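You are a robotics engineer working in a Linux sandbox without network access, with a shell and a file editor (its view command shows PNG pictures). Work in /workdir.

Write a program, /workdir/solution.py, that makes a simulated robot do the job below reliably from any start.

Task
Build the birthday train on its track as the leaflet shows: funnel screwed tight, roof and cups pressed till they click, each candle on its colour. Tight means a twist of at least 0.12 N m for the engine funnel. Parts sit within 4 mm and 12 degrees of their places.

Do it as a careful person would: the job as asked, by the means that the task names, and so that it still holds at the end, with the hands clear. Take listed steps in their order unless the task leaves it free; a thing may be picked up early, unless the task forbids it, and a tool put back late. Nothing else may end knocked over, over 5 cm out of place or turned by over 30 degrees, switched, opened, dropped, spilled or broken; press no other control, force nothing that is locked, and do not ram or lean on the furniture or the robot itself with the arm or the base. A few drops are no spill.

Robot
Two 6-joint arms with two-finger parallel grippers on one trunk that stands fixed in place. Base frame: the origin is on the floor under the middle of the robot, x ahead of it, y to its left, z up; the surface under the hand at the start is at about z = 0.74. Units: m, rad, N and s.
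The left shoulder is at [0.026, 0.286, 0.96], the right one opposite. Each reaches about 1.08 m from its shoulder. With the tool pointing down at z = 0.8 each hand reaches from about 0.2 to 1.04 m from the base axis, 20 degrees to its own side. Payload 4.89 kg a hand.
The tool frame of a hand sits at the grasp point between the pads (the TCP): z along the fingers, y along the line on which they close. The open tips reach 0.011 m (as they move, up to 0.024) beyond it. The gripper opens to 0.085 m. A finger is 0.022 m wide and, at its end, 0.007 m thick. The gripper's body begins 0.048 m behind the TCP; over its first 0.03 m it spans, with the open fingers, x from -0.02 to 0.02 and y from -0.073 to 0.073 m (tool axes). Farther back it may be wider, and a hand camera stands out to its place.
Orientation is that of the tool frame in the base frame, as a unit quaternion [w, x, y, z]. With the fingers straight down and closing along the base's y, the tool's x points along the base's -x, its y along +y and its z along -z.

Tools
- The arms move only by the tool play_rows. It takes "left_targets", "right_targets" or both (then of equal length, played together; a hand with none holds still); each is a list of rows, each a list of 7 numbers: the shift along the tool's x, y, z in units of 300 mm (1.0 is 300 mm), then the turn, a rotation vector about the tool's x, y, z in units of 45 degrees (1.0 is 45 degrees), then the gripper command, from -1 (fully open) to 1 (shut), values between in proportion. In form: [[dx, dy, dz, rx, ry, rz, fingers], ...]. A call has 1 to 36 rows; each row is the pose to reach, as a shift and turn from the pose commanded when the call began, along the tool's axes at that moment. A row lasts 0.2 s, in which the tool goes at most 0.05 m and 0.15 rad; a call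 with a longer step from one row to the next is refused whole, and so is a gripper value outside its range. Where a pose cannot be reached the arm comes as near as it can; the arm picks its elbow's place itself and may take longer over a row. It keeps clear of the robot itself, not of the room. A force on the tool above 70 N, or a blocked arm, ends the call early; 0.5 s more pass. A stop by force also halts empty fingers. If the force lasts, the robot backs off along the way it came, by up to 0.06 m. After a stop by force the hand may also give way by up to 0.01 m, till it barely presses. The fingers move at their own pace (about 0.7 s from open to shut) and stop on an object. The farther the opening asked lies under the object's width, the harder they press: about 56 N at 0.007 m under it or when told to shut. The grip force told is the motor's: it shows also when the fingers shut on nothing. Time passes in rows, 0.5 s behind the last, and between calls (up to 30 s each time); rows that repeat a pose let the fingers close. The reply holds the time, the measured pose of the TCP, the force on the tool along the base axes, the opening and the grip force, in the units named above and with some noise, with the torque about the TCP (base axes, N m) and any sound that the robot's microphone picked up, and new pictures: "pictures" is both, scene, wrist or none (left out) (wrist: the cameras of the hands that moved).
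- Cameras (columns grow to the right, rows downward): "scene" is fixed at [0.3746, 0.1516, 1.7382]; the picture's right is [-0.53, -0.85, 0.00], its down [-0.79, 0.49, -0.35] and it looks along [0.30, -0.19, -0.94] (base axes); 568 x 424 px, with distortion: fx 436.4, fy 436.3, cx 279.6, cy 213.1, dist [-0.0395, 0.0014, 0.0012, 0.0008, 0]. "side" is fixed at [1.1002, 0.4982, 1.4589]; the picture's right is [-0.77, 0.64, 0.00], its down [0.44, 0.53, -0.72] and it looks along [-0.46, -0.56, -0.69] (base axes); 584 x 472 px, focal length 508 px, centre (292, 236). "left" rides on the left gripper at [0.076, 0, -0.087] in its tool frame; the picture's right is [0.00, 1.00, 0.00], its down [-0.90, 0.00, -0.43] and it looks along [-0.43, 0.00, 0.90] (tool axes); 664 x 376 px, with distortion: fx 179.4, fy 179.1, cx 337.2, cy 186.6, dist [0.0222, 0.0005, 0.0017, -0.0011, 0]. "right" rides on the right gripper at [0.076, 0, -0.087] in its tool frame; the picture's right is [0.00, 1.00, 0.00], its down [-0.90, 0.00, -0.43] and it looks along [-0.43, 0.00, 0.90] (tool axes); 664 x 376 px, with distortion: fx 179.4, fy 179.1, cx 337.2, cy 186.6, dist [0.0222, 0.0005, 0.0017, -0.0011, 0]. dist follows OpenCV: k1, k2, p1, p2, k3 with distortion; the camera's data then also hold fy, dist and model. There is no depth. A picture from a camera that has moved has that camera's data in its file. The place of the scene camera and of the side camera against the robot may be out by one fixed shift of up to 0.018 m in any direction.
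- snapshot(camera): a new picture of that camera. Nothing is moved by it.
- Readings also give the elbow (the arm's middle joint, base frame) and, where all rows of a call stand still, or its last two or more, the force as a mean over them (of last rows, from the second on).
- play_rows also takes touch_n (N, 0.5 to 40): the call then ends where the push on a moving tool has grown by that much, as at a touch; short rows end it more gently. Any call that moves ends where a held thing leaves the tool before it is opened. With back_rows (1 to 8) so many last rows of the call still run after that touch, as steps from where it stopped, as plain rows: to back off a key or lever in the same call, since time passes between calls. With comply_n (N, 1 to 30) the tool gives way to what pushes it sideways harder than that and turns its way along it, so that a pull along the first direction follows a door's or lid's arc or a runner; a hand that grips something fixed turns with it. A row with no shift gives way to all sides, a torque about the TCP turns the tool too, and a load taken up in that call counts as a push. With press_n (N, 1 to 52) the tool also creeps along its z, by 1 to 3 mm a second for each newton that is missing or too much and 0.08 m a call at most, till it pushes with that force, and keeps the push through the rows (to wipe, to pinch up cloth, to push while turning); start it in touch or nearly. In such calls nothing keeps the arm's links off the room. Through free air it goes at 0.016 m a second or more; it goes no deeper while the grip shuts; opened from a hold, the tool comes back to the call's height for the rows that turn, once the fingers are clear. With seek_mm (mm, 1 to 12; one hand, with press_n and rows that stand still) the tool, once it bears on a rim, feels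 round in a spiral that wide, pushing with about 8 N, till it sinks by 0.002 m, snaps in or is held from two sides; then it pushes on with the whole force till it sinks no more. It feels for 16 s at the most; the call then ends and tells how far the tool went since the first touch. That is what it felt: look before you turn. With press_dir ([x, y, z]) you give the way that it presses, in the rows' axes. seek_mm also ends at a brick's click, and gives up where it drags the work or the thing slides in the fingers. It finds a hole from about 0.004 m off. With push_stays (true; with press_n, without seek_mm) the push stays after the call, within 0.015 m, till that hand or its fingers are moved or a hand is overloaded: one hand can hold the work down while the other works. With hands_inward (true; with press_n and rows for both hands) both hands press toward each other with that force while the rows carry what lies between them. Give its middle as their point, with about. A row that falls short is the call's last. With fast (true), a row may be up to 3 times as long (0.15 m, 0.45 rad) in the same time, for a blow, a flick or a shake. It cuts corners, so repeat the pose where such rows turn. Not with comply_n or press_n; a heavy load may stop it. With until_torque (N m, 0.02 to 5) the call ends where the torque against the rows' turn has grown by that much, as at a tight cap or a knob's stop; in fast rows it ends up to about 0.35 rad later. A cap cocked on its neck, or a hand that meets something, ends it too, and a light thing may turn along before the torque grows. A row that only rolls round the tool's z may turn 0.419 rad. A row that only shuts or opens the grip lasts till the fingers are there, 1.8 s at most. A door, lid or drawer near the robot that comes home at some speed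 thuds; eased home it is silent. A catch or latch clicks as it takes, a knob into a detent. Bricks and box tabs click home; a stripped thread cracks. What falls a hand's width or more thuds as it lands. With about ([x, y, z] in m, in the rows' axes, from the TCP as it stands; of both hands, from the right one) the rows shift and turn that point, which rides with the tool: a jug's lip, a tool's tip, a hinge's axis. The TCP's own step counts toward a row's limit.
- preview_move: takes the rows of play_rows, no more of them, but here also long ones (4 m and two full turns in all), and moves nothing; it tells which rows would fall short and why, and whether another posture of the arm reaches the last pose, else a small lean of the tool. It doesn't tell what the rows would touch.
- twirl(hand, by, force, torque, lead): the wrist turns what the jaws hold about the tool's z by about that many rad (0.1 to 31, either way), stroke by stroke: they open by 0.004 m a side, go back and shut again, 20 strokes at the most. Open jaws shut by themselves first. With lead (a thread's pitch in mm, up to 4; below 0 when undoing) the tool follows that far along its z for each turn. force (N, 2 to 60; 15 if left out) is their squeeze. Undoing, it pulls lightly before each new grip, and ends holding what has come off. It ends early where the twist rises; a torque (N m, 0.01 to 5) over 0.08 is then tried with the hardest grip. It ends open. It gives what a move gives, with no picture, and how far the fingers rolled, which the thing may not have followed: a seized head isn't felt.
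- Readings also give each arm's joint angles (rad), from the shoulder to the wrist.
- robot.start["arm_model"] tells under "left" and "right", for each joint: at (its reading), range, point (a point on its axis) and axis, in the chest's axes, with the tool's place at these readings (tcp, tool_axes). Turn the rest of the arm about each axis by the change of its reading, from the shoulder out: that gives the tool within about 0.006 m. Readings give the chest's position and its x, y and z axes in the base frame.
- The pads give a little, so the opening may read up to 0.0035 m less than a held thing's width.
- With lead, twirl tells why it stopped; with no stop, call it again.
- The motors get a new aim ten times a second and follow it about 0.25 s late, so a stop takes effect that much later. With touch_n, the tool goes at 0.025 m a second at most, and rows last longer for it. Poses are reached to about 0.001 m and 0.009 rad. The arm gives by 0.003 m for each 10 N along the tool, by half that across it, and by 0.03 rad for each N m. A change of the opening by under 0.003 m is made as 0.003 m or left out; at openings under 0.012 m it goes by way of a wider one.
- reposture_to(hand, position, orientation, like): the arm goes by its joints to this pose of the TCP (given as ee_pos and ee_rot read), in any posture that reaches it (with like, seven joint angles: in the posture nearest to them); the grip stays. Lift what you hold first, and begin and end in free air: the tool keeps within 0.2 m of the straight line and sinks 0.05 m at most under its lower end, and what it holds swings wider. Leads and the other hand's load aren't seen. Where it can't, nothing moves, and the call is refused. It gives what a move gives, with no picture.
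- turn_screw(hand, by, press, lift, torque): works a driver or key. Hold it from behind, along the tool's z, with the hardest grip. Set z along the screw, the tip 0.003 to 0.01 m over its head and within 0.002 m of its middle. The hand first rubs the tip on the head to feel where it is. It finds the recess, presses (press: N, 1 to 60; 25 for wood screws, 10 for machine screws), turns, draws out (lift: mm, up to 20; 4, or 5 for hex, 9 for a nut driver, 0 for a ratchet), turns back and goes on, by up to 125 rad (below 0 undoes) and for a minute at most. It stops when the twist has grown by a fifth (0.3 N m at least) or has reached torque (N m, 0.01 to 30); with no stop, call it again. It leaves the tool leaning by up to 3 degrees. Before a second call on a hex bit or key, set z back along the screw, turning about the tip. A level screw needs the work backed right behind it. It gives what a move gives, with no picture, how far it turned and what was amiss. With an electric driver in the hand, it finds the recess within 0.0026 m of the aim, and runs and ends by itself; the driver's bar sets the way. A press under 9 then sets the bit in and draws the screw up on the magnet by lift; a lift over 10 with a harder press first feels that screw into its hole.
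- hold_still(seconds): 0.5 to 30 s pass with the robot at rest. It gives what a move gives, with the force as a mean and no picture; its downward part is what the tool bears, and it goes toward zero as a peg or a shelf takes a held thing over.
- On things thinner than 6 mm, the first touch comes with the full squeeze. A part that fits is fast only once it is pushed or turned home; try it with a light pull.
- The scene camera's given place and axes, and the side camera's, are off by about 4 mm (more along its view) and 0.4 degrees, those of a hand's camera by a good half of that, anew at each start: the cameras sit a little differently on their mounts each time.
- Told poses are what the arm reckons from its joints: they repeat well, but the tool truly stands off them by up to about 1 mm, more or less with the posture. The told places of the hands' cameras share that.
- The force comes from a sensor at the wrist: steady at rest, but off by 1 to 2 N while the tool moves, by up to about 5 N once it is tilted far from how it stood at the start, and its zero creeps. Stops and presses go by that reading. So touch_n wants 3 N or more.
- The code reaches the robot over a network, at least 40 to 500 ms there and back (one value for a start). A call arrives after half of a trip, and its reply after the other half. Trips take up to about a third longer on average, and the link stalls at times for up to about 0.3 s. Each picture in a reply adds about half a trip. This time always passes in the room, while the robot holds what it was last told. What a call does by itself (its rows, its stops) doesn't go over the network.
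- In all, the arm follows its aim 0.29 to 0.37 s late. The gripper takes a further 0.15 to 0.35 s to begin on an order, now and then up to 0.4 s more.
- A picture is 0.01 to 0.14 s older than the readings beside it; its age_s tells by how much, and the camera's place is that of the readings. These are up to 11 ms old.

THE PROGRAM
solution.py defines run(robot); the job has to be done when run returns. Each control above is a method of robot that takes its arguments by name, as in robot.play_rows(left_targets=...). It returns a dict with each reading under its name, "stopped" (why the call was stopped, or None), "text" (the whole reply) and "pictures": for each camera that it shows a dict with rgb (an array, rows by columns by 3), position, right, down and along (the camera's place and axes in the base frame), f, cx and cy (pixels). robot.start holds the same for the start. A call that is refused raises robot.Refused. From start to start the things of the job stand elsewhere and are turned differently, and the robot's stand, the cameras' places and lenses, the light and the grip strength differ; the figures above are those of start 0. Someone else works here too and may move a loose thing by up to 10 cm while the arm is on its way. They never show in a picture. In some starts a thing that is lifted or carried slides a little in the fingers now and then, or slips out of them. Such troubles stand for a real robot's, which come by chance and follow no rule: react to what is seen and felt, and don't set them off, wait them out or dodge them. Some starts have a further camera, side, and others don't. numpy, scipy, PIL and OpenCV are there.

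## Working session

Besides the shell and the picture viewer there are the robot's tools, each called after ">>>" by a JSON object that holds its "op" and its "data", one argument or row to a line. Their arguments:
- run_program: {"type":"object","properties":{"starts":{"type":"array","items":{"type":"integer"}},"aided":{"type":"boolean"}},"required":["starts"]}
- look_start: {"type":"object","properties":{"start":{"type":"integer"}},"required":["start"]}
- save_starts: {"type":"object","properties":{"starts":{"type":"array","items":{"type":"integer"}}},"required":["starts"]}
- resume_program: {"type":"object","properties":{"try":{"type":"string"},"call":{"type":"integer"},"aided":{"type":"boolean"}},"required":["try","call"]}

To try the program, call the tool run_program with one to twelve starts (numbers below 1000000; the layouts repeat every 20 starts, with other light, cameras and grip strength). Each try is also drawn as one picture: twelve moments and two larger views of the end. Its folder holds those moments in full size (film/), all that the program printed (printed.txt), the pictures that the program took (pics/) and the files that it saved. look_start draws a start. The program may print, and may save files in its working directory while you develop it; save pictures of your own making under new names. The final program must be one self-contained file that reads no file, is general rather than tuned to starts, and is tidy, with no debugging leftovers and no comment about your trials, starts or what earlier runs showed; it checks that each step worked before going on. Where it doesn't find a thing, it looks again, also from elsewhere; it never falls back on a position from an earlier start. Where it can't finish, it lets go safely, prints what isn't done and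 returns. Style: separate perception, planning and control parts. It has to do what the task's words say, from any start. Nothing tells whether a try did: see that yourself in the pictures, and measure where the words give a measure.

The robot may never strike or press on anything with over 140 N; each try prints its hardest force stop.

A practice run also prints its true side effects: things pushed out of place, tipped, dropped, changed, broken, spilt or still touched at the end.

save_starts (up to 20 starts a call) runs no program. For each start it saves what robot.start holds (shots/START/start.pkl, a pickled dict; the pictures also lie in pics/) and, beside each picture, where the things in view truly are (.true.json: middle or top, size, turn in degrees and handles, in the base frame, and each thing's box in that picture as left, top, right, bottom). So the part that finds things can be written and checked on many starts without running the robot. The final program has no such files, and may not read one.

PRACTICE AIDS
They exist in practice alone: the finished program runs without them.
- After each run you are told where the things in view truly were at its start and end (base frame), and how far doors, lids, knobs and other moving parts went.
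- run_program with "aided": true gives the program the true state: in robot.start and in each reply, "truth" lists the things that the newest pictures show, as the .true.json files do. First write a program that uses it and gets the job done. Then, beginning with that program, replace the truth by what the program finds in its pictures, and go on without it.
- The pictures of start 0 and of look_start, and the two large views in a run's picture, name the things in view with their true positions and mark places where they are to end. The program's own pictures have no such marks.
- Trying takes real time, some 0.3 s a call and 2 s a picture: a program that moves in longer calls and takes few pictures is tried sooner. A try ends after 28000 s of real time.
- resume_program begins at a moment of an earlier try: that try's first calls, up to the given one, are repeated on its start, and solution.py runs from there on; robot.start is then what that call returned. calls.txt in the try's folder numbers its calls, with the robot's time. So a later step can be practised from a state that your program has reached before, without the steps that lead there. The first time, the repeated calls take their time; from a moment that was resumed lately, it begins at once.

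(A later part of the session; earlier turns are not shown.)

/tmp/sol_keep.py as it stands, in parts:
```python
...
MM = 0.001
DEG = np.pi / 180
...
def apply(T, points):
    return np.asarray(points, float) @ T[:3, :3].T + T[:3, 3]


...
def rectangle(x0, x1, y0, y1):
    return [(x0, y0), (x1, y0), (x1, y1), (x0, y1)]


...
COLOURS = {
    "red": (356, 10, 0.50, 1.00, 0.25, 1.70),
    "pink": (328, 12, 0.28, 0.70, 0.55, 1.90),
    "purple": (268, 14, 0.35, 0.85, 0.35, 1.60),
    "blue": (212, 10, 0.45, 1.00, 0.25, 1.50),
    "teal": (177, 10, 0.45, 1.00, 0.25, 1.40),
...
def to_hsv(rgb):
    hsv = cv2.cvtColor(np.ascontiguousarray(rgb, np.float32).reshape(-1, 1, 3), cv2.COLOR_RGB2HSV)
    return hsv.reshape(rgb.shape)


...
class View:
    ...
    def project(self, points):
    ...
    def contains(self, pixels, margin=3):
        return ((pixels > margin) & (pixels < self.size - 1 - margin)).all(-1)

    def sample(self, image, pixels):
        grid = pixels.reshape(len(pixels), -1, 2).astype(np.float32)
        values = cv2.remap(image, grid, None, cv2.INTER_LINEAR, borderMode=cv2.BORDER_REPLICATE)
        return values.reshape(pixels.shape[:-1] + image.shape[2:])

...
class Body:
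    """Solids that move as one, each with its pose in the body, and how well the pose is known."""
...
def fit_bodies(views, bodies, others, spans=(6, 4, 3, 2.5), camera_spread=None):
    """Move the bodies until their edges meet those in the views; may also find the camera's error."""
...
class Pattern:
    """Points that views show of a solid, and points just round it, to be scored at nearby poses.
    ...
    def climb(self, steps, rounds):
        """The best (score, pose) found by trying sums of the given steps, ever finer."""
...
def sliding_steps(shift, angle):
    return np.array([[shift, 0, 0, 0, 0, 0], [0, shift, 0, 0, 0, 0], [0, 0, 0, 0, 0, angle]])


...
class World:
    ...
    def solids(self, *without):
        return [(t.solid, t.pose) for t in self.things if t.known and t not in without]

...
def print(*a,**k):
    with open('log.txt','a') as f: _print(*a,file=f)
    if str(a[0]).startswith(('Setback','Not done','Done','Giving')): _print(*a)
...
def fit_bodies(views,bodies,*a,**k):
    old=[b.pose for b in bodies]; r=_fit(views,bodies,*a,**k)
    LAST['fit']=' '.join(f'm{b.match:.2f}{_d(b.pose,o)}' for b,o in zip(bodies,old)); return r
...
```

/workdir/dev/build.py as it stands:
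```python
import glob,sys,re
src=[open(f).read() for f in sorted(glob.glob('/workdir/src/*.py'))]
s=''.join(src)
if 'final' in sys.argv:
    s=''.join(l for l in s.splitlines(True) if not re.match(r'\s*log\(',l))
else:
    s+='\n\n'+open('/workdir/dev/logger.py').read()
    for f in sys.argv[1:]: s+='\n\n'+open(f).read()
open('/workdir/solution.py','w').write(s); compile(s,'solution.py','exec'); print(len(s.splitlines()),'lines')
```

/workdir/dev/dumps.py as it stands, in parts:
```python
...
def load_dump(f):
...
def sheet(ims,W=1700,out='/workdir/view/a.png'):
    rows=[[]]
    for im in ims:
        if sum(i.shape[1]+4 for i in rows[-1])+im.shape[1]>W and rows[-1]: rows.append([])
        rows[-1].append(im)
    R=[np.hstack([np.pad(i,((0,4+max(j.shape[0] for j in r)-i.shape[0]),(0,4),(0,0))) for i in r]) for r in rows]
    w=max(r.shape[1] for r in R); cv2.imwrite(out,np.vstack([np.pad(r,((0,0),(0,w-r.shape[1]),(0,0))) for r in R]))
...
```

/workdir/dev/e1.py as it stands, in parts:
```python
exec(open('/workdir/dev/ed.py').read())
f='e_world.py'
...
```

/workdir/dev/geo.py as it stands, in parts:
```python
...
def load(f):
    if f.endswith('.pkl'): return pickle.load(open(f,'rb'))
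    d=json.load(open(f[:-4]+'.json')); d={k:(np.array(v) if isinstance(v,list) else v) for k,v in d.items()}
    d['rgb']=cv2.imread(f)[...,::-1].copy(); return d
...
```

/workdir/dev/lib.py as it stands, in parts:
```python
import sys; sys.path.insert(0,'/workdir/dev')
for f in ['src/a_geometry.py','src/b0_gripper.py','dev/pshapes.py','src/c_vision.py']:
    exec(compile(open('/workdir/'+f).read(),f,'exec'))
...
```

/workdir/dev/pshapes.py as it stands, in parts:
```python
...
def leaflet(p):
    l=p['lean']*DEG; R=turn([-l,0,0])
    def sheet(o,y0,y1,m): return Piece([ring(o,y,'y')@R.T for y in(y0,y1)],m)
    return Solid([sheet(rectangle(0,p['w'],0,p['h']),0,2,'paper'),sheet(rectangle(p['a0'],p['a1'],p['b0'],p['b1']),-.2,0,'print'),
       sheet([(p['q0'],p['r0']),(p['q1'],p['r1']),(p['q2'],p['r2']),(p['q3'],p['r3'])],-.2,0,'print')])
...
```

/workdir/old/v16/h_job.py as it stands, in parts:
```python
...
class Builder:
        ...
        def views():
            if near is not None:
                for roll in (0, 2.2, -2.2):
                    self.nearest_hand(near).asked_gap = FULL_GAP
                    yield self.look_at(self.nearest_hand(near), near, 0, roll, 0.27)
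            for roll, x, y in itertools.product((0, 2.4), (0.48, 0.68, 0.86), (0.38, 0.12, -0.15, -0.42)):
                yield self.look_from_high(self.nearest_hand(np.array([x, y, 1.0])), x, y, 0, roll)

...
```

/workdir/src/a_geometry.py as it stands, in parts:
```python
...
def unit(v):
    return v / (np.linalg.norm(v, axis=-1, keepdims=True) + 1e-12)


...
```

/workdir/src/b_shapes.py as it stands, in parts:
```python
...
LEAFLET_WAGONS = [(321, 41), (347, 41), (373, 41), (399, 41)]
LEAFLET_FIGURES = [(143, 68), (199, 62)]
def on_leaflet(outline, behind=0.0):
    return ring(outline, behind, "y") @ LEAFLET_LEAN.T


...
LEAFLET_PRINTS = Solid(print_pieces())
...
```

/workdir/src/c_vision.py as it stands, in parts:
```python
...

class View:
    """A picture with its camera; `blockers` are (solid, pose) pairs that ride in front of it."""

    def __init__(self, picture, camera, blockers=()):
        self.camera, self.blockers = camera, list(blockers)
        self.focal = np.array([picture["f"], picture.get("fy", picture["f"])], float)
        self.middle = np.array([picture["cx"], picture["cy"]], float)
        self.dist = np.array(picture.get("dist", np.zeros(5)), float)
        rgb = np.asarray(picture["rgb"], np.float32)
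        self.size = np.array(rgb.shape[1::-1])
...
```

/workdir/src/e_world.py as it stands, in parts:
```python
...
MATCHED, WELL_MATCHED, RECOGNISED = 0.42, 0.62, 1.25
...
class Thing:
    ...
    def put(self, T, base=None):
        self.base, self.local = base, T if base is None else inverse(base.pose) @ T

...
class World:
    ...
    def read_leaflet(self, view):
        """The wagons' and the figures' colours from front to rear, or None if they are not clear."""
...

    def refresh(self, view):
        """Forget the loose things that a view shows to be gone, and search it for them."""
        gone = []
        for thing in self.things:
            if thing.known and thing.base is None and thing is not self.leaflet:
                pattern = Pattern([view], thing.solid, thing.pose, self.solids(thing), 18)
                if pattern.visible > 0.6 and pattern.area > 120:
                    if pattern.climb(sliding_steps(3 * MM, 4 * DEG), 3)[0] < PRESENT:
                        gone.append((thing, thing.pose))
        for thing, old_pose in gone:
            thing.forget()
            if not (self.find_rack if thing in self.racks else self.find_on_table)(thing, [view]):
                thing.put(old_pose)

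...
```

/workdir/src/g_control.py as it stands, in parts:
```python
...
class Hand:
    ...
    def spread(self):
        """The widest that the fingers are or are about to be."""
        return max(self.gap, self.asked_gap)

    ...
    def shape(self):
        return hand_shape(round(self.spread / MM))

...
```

```bash
cd /workdir && ls runs/*/d*leaf*.pkl | wc -l && cat > /tmp/l2.py <<'EOF'
exec(open('/workdir/dev/dumps.py').read())
fs=sorted(glob.glob('runs/0[23]*/d*leaf*'))
out=[]
for f in fs:
    try: w,N,views,held=load_dump(f)
    except Exception as e: print(f,e); continue
    view=views[0]
    T = Pattern([view], LEAFLET_PRINTS, w.leaflet.pose).climb(sliding_steps(6 * MM, 2 * DEG), 12)[1]
    body = Body([(LEAFLET_PRINTS, np.eye(4))], T, spread(8, 1, 0.3, 3))
    fit_bodies([view], [body], w.solids(w.leaflet), spans=(9, 6, 4))
    window = np.mgrid[-8:9:2, -4:5:2].reshape(2, -1).T
    d={}
    for k,spots in enumerate((LEAFLET_WAGONS,LEAFLET_FIGURES)):
        pixels = view.project(apply(body.pose, np.array([on_leaflet(window + spot) for spot in spots]) * MM))
        d[k]=view.sample(view.rgb,pixels)
    g=np.mgrid[20:420:8,10:120:8].reshape(2,-1).T
    px=view.project(apply(body.pose,on_leaflet(g)*MM)); px=px[view.contains(px)]
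    d['paper']=view.sample(view.rgb,px[None])[0]; d['match']=body.match; d['f']=f
    out.append(d)
pickle.dump(out,open('/tmp/leaf.pkl','wb')); print(len(out))
EOF
export OMP_NUM_THREADS=1; time python /tmp/l2.py
```

```text
139
102
real	0m6.994s
user	0m6.964s
sys	0m0.140s
```

```bash
cd /workdir && cat > /tmp/l3.py <<'EOF'
exec(open('/workdir/dev/dumps.py').read())
D=pickle.load(open('/tmp/leaf.pkl','rb'))
np.set_printoptions(precision=2,suppress=True,linewidth=200)
H=[]
for d in D:
    p=d['paper']; b=p.sum(1); white=np.median(p[b>np.median(b)],0)
    row=[]
    for k in (0,1):
        c=d[k].mean(1)/white
        row+=list(to_hsv(c)[:,:2].ravel())
    H.append(row)
    if '93' in d['f'] or d['match']<0.5: print(d['f'],round(d['match'],2),white,np.array(row))
H=np.array(H)
print(np.percentile(H,[0,5,50,95,100],axis=0))
print(np.percentile([d['match'] for d in D],[0,5,50,95,100]))
EOF
python /tmp/l3.py
```

```text
runs/038_start93/d000_leaf_109.pkl 0.89 [1.33 1.29 1.24] [356.75   0.44 124.76   0.22  40.82   0.75 339.79   0.29  15.19   0.51  83.58   0.09]
runs/038_start93/d000_leaf_110.pkl 0.87 [1.39 1.38 1.36] [356.83   0.45 125.21   0.23  40.46   0.78 329.28   0.3   15.35   0.53  80.93   0.11]
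runs/038_start93/d000_leaf_111.pkl 0.9 [1.29 1.26 1.21] [  1.3    0.42  94.59   0.23  39.75   0.73 342.86   0.28  15.25   0.48  78.61   0.08]
runs/038_start93/d000_leaf_131.pkl 0.89 [1.32 1.3  1.25] [358.39   0.44 109.45   0.22  40.22   0.76 329.78   0.3   15.61   0.52  70.25   0.09]
runs/038_start93/d000_leaf_132.pkl 0.87 [1.36 1.37 1.34] [357.28   0.44 126.     0.24  40.86   0.78 328.56   0.29  15.62   0.53  81.44   0.11]
runs/038_start93/d000_leaf_133.pkl 0.9 [1.3  1.27 1.21] [  0.75   0.43 102.9    0.22  40.47   0.75 338.07   0.29  14.75   0.5   74.43   0.08]
runs/038_start93/d000_leaf_153.pkl 0.89 [1.32 1.3  1.25] [357.3    0.43 109.7    0.21  40.4    0.74 341.39   0.29  15.44   0.51  76.65   0.09]
runs/038_start93/d000_leaf_154.pkl 0.88 [1.35 1.35 1.34] [357.35   0.45 128.33   0.24  40.84   0.78 331.47   0.3   15.17   0.54  80.03   0.11]
runs/038_start93/d000_leaf_155.pkl 0.91 [1.3  1.28 1.22] [  2.09   0.43 100.     0.22  40.23   0.74 339.98   0.29  14.98   0.49  75.5    0.08]
runs/038_start93/d000_leaf_175.pkl 0.9 [1.32 1.29 1.24] [356.78   0.44 122.74   0.21  40.17   0.75 346.44   0.28  14.58   0.51  77.65   0.09]
runs/038_start93/d000_leaf_176.pkl 0.87 [1.38 1.37 1.34] [356.39   0.45 129.57   0.24  40.62   0.77 329.39   0.3   15.22   0.53  80.16   0.11]
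runs/038_start93/d000_leaf_177.pkl 0.91 [1.3  1.27 1.21] [  3.17   0.44  97.98   0.24  40.04   0.75 338.52   0.3   14.95   0.49  77.07   0.09]
runs/038_start93/d000_leaf_21.pkl 0.89 [1.31 1.29 1.24] [358.54   0.42 112.82   0.22  40.71   0.74 335.99   0.29  15.35   0.5   76.86   0.09]
runs/038_start93/d000_leaf_22.pkl 0.87 [1.38 1.37 1.34] [357.26   0.45 126.27   0.23  40.79   0.78 321.08   0.31  14.82   0.53  83.03   0.11]
runs/038_start93/d000_leaf_23.pkl 0.91 [1.3  1.27 1.21] [  1.09   0.43  98.03   0.22  40.57   0.76 337.41   0.31  14.57   0.5   72.76   0.08]
runs/038_start93/d000_leaf_43.pkl 0.89 [1.32 1.3  1.25] [358.5    0.43 109.01   0.22  40.53   0.77 330.37   0.3   14.97   0.51  74.56   0.09]
runs/038_start93/d000_leaf_44.pkl 0.87 [1.37 1.38 1.34] [357.73   0.44 122.77   0.23  40.97   0.78 325.53   0.31  15.1    0.53  81.25   0.11]
runs/038_start93/d000_leaf_45.pkl 0.91 [1.3  1.27 1.21] [  1.48   0.43 106.1    0.21  40.57   0.75 338.71   0.3   14.83   0.48  75.41   0.08]
runs/038_start93/d000_leaf_65.pkl 0.89 [1.32 1.29 1.25] [356.95   0.44 119.95   0.21  40.71   0.75 334.77   0.3   15.02   0.51  77.11   0.08]
runs/038_start93/d000_leaf_66.pkl 0.87 [1.36 1.35 1.33] [357.45   0.44 128.8    0.24  40.67   0.77 330.75   0.3   15.32   0.54  80.86   0.1 ]
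runs/038_start93/d000_leaf_67.pkl 0.92 [1.3  1.27 1.21] [  0.57   0.42  93.2    0.23  40.19   0.74 337.61   0.3   14.83   0.49  78.93   0.08]
runs/038_start93/d000_leaf_87.pkl 0.89 [1.33 1.31 1.26] [358.45   0.44 115.14   0.22  40.85   0.76 337.93   0.29  15.56   0.52  72.99   0.09]
runs/038_start93/d000_leaf_88.pkl 0.87 [1.41 1.38 1.35] [357.77   0.44 128.83   0.24  41.05   0.78 326.75   0.3   15.7    0.53  80.72   0.11]
runs/038_start93/d000_leaf_89.pkl 0.92 [1.3  1.27 1.22] [  1.35   0.43  88.66   0.23  40.44   0.74 335.25   0.3   15.25   0.49  70.25   0.08]
[[  0.57   0.41  88.66   0.21  39.75   0.73 298.69   0.27  13.43   0.46  70.25   0.07]
 [  1.51   0.42 100.14   0.22  40.18   0.73 302.07   0.28  14.04   0.48  74.61   0.08]
 [355.98   0.44 140.58   0.29  41.     0.76 312.34   0.3   14.92   0.52  90.36   0.1 ]
 [358.26   0.45 150.14   0.36  41.63   0.78 338.7    0.32  15.7    0.55 100.81   0.13]
 [358.89   0.46 153.5    0.38  42.1    0.8  346.44   0.33  16.07   0.57 109.73   0.13]]
[0.69 0.76 0.88 0.91 0.92]
```

```bash
cd /workdir && cat > /tmp/l4.py <<'EOF'
exec(open('/workdir/dev/dumps.py').read())
fs=['runs/038_start93/d000_leaf_22.pkl']+sorted(glob.glob('runs/038_start9[245]/d*leaf*'))
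ims=[]
for f in fs:
    w,N,views,held=load_dump(f); view=views[0]
    T = Pattern([view], LEAFLET_PRINTS, w.leaflet.pose).climb(sliding_steps(6 * MM, 2 * DEG), 12)[1]
    body = Body([(LEAFLET_PRINTS, np.eye(4))], T, spread(8, 1, 0.3, 3))
    fit_bodies([view], [body], w.solids(w.leaflet), spans=(9, 6, 4))
    s=4
    g=np.mgrid[80:430:1/s,110:10:-1/s]; sh=g.shape[1:]
    px=view.project(apply(body.pose,on_leaflet(g.reshape(2,-1).T)*MM)).reshape(*sh,2)
    im=np.clip(view.sample(view.rgb,px).transpose(1,0,2)[...,::-1]*160,0,255).astype(np.uint8).copy()
    for x,y in LEAFLET_WAGONS+LEAFLET_FIGURES:
        cv2.rectangle(im,((x-8-80)*s,(110-y-4)*s),((x+8-80)*s,(110-y+4)*s),(255,0,0))
    ims.append(im)
sheet(ims)
EOF
python /tmp/l4.py
```

```text
(no output)
```

View /workdir/view/a.png

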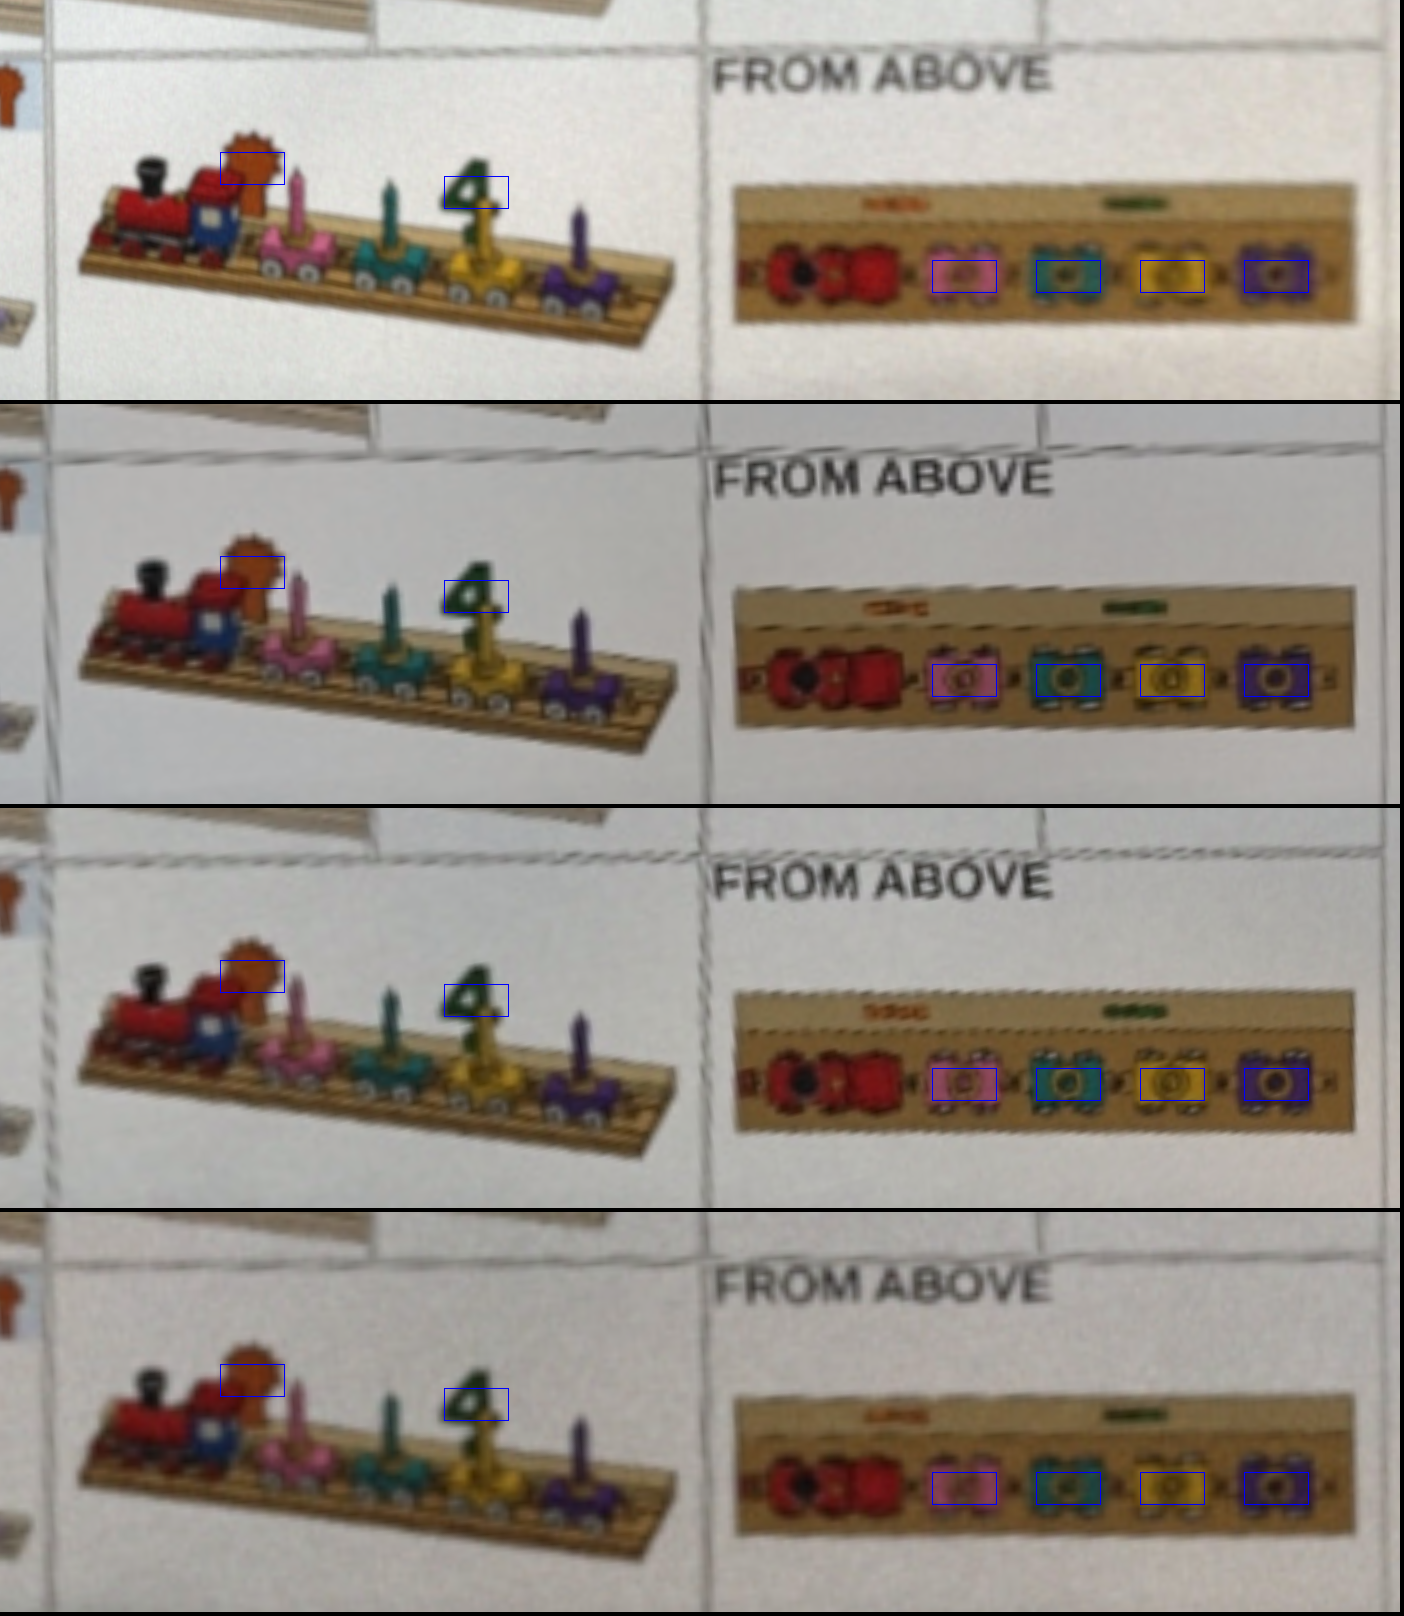

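```bash
cd /workdir && cat > /tmp/l3.py <<'EOF'
exec(open('/workdir/dev/dumps.py').read())
import colorsys
D=pickle.load(open('/tmp/leaf.pkl','rb'))
np.set_printoptions(precision=2,suppress=True,linewidth=200)
def tints(rgb):
    shares = rgb / np.sum(rgb,1, keepdims=True)
    return unit((shares - shares.mean(0)).ravel())
def named(n): return colorsys.hsv_to_rgb(COLOURS[n][0]/360,np.mean(COLOURS[n][2:4]),1)
for k,cs in enumerate((('pink','teal','yellow','purple'),('orange','green'))):
    R=[]
    for d in D:
        seen=d[k].mean(1)
        r=sorted((tints(seen)@tints(np.array([named(c) for c in o])),o) for o in itertools.permutations(cs))
        assert r[-1][1]==cs
        R.append((r[-1][0],r[-1][0]-r[-2][0]))
    print(np.percentile(R,[0,5,50,100],axis=0), r[-2])
EOF
python /tmp/l3.py; sed -n 1,30p src/a_geometry.py
```

```text
[[0.99 0.11]
 [0.99 0.13]
 [0.99 0.16]
 [1.   0.17]] (np.float64(0.8481365895471927), ('purple', 'teal', 'yellow', 'pink'))
[[0.96 1.92]
 [0.97 1.94]
 [0.98 1.96]
 [0.99 1.97]] (np.float64(-0.9798739521097825), ('green', 'orange'))
"""Build the birthday train on its track, in the order of the leaflet.

The file has four layers:
  shapes      solid models of the kit and the gripper, made of convex pieces
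  perception  finds these models in the pictures and measures their poses
  planning    arm kinematics, collision tests and the choice of grasps
  control     motions, insertions and the checks after each step

Lengths are in metres and poses are 4x4 matrices, except in the shape
definitions, which are in millimetres.
"""
import contextlib
import functools
import itertools
import re
from dataclasses import dataclass, field

import cv2
import numpy as np
from scipy.linalg import block_diag
from scipy.ndimage import distance_transform_edt, gaussian_filter
from scipy.spatial import ConvexHull
from scipy.spatial.transform import Rotation

MM = 0.001
DEG = np.pi / 180
UP = np.array([0.0, 0.0, 1.0])
TABLE_Z = 0.74
```

```bash
cd /workdir && cat dev/ed.py && python - <<'EOF'
exec(open('dev/ed.py').read())
import re
s=open('src/e_world.py').read()
old=s[s.index("        window = np.mgrid[-8:9:2, -4:5:2]"):s.index("    def refresh(self, view):")]
new='''        window = np.mgrid[-8:9:2, -4:5:2].reshape(2, -1).T
        orders = []
        for colours, spots in ((self.wagons, LEAFLET_WAGONS), (self.figures, LEAFLET_FIGURES)):
            pixels = view.project(apply(body.pose, np.array([on_leaflet(window + spot) for spot in spots]) * MM))
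            orders.append(name_colours(view.sample(view.rgb, pixels).mean(1), colours))
        if body.match < MATCHED or not all(orders):
            return None
        self.leaflet.put(body.pose)
        return orders

'''
open('src/e_world.py','w').write(s.replace(old,new))
s=open('src/c_vision.py').read()
s=s.replace('''class View:
    """A picture with its camera;''','''def name_colours(seen, names):
    """Deal names out to colours, or give None if in doubt. Only their differences count, so a cast does no harm."""
    def tints(rgb):
        shares = rgb / np.sum(rgb, axis=1, keepdims=True)
        return unit((shares - shares.mean(0)).ravel())

    nominal = {name: colorsys.hsv_to_rgb(COLOURS[name][0] / 360, np.mean(COLOURS[name][2:4]), 1) for name in names}
    *_, second, best = sorted((tints(seen) @ tints([nominal[name] for name in order]), order)
                              for order in itertools.permutations(names))
    return best[1] if best[0] > max(0.85, second[0] + 0.05) else None


class View:
    """A picture with its camera;''')
open('src/c_vision.py','w').write(s)
s=open('src/a_geometry.py').read()
open('src/a_geometry.py','w').write(s.replace("import contextlib\n","import colorsys\nimport contextlib\n"))
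EOF
cat dev/lib2.py | head -20; python dev/build.py; cat > /tmp/l5.py <<'EOF'
exec(open('/workdir/dev/dumps.py').read())
from collections import Counter
C=Counter()
for f in sorted(glob.glob('runs/0[23]*/d*leaf*')):
    w,N,views,held=load_dump(f); C[str(w.read_leaflet(views[0]))]+=1
print(C)
EOF
OMP_NUM_THREADS=1 python /tmp/l5.py
```

```text
def sub(f,a,b,n=1):
    f='/workdir/src/'+f if '/' not in f else f
    s=open(f).read(); assert s.count(a)>=1,(f,a); open(f,'w').write(s.replace(a,b) if n==0 else s.replace(a,b,n))
def between(f,a,b,new):
    f='/workdir/src/'+f if '/' not in f else f
    s=open(f).read(); i=s.index(a); j=s.index(b,i) if b else len(s); open(f,'w').write(s[:i]+new+s[j:])
import sys,glob,pickle,time; sys.path.insert(0,'/workdir/dev')
for f in sorted(glob.glob('/workdir/src/*.py')):
    exec(compile(open(f).read(),f,'exec'))
from geo import load,tile,ortho
from truth import truth
np.set_printoptions(suppress=True,linewidth=200,precision=4)
def camT(p):
    R=np.column_stack([p['right'],p['down'],p['along']]); u,_,vt=np.linalg.svd(R); return pose(p['position'],u@vt)
def oldview(f,hand):
    p=load(f); v=View(p,camT(p))
    v.blockers=[(finger_shapes(round(p[h+'_gap']*1000),4 if h==hand else 3),pose(*p[h+'_pose'])) for h in('left','right')]
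    v.name=f; return v
def overlay(view,placed,s=2,crop=None,name=''):
    pts=[]
    for i,(so,T) in enumerate(placed):
        e=visible_edges(view,so,T,placed[:i]+placed[i+1:],most=500)
        if len(e.points): pts.append(view.project(apply(T,e.points)))
    lo=np.zeros(2,int); hi=view.size
    if crop is not None:
        c=view.project(np.array(crop[0])); lo=np.clip(c-crop[1],0,np.maximum(view.size-2*crop[1],0)).astype(int); hi=lo+2*crop[1]
2487 lines
Counter({"[('pink', 'teal', 'yellow', 'purple'), ('orange', 'green')]": 102})
```

```bash
cd /workdir && grep -n -i "setback\|anyhow\|dragged" runs/038_start98/log.txt | head -30; cat runs/038_start98/printed.txt | head; grep -n -i "setback" runs/038_start99/printed.txt
```

```text
34:  anyhow cab 5 1.84/0.88 up1.00 1.74/0.88 up1.00 1.47/0.72 up-1.00 0.84/0.29 up-0.21 0.82/0.26 up0.13 (0.580 0.201 0.760) cpu 47
83:Setback: the teal wagon slipped out of the fingers
84:  SETBACK call 157 t 538.5 [('left', None, '(0.420 0.522 1.068)', 0.052, 0.052), ('right', 'teal wagon', '(0.567 -0.134 0.829)', 0.0359, 0.038)] stopped in row 7 (right hand): the held thing left the tool; the commanded pose is now the measured one
87:  anyhow teal wagon 5 1.71/0.88 up-1.00 1.36/0.67 up-1.00 0.99/0.27 up1.00 0.96/0.25 up1.00 0.72/0.16 up1.00 (0.512 -0.085 0.754) cpu 79
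95:  anyhow teal wagon 5 1.70/0.87 up-1.00 1.35/0.65 up-1.00 0.89/0.22 up1.00 0.88/0.23 up1.00 0.86/0.20 up1.00 (0.540 0.069 0.754) cpu 147
103:  anyhow teal wagon 5 1.64/0.83 up-0.00 1.25/0.66 up-0.00 0.93/0.35 up-0.36 0.79/0.28 up-0.40 0.71/0.24 up-0.01 (0.537 0.104 0.763) cpu 182
Setback: the teal wagon slipped out of the fingers
Done: the train is built
1:Setback: the pink wagon slipped out of the fingers
```

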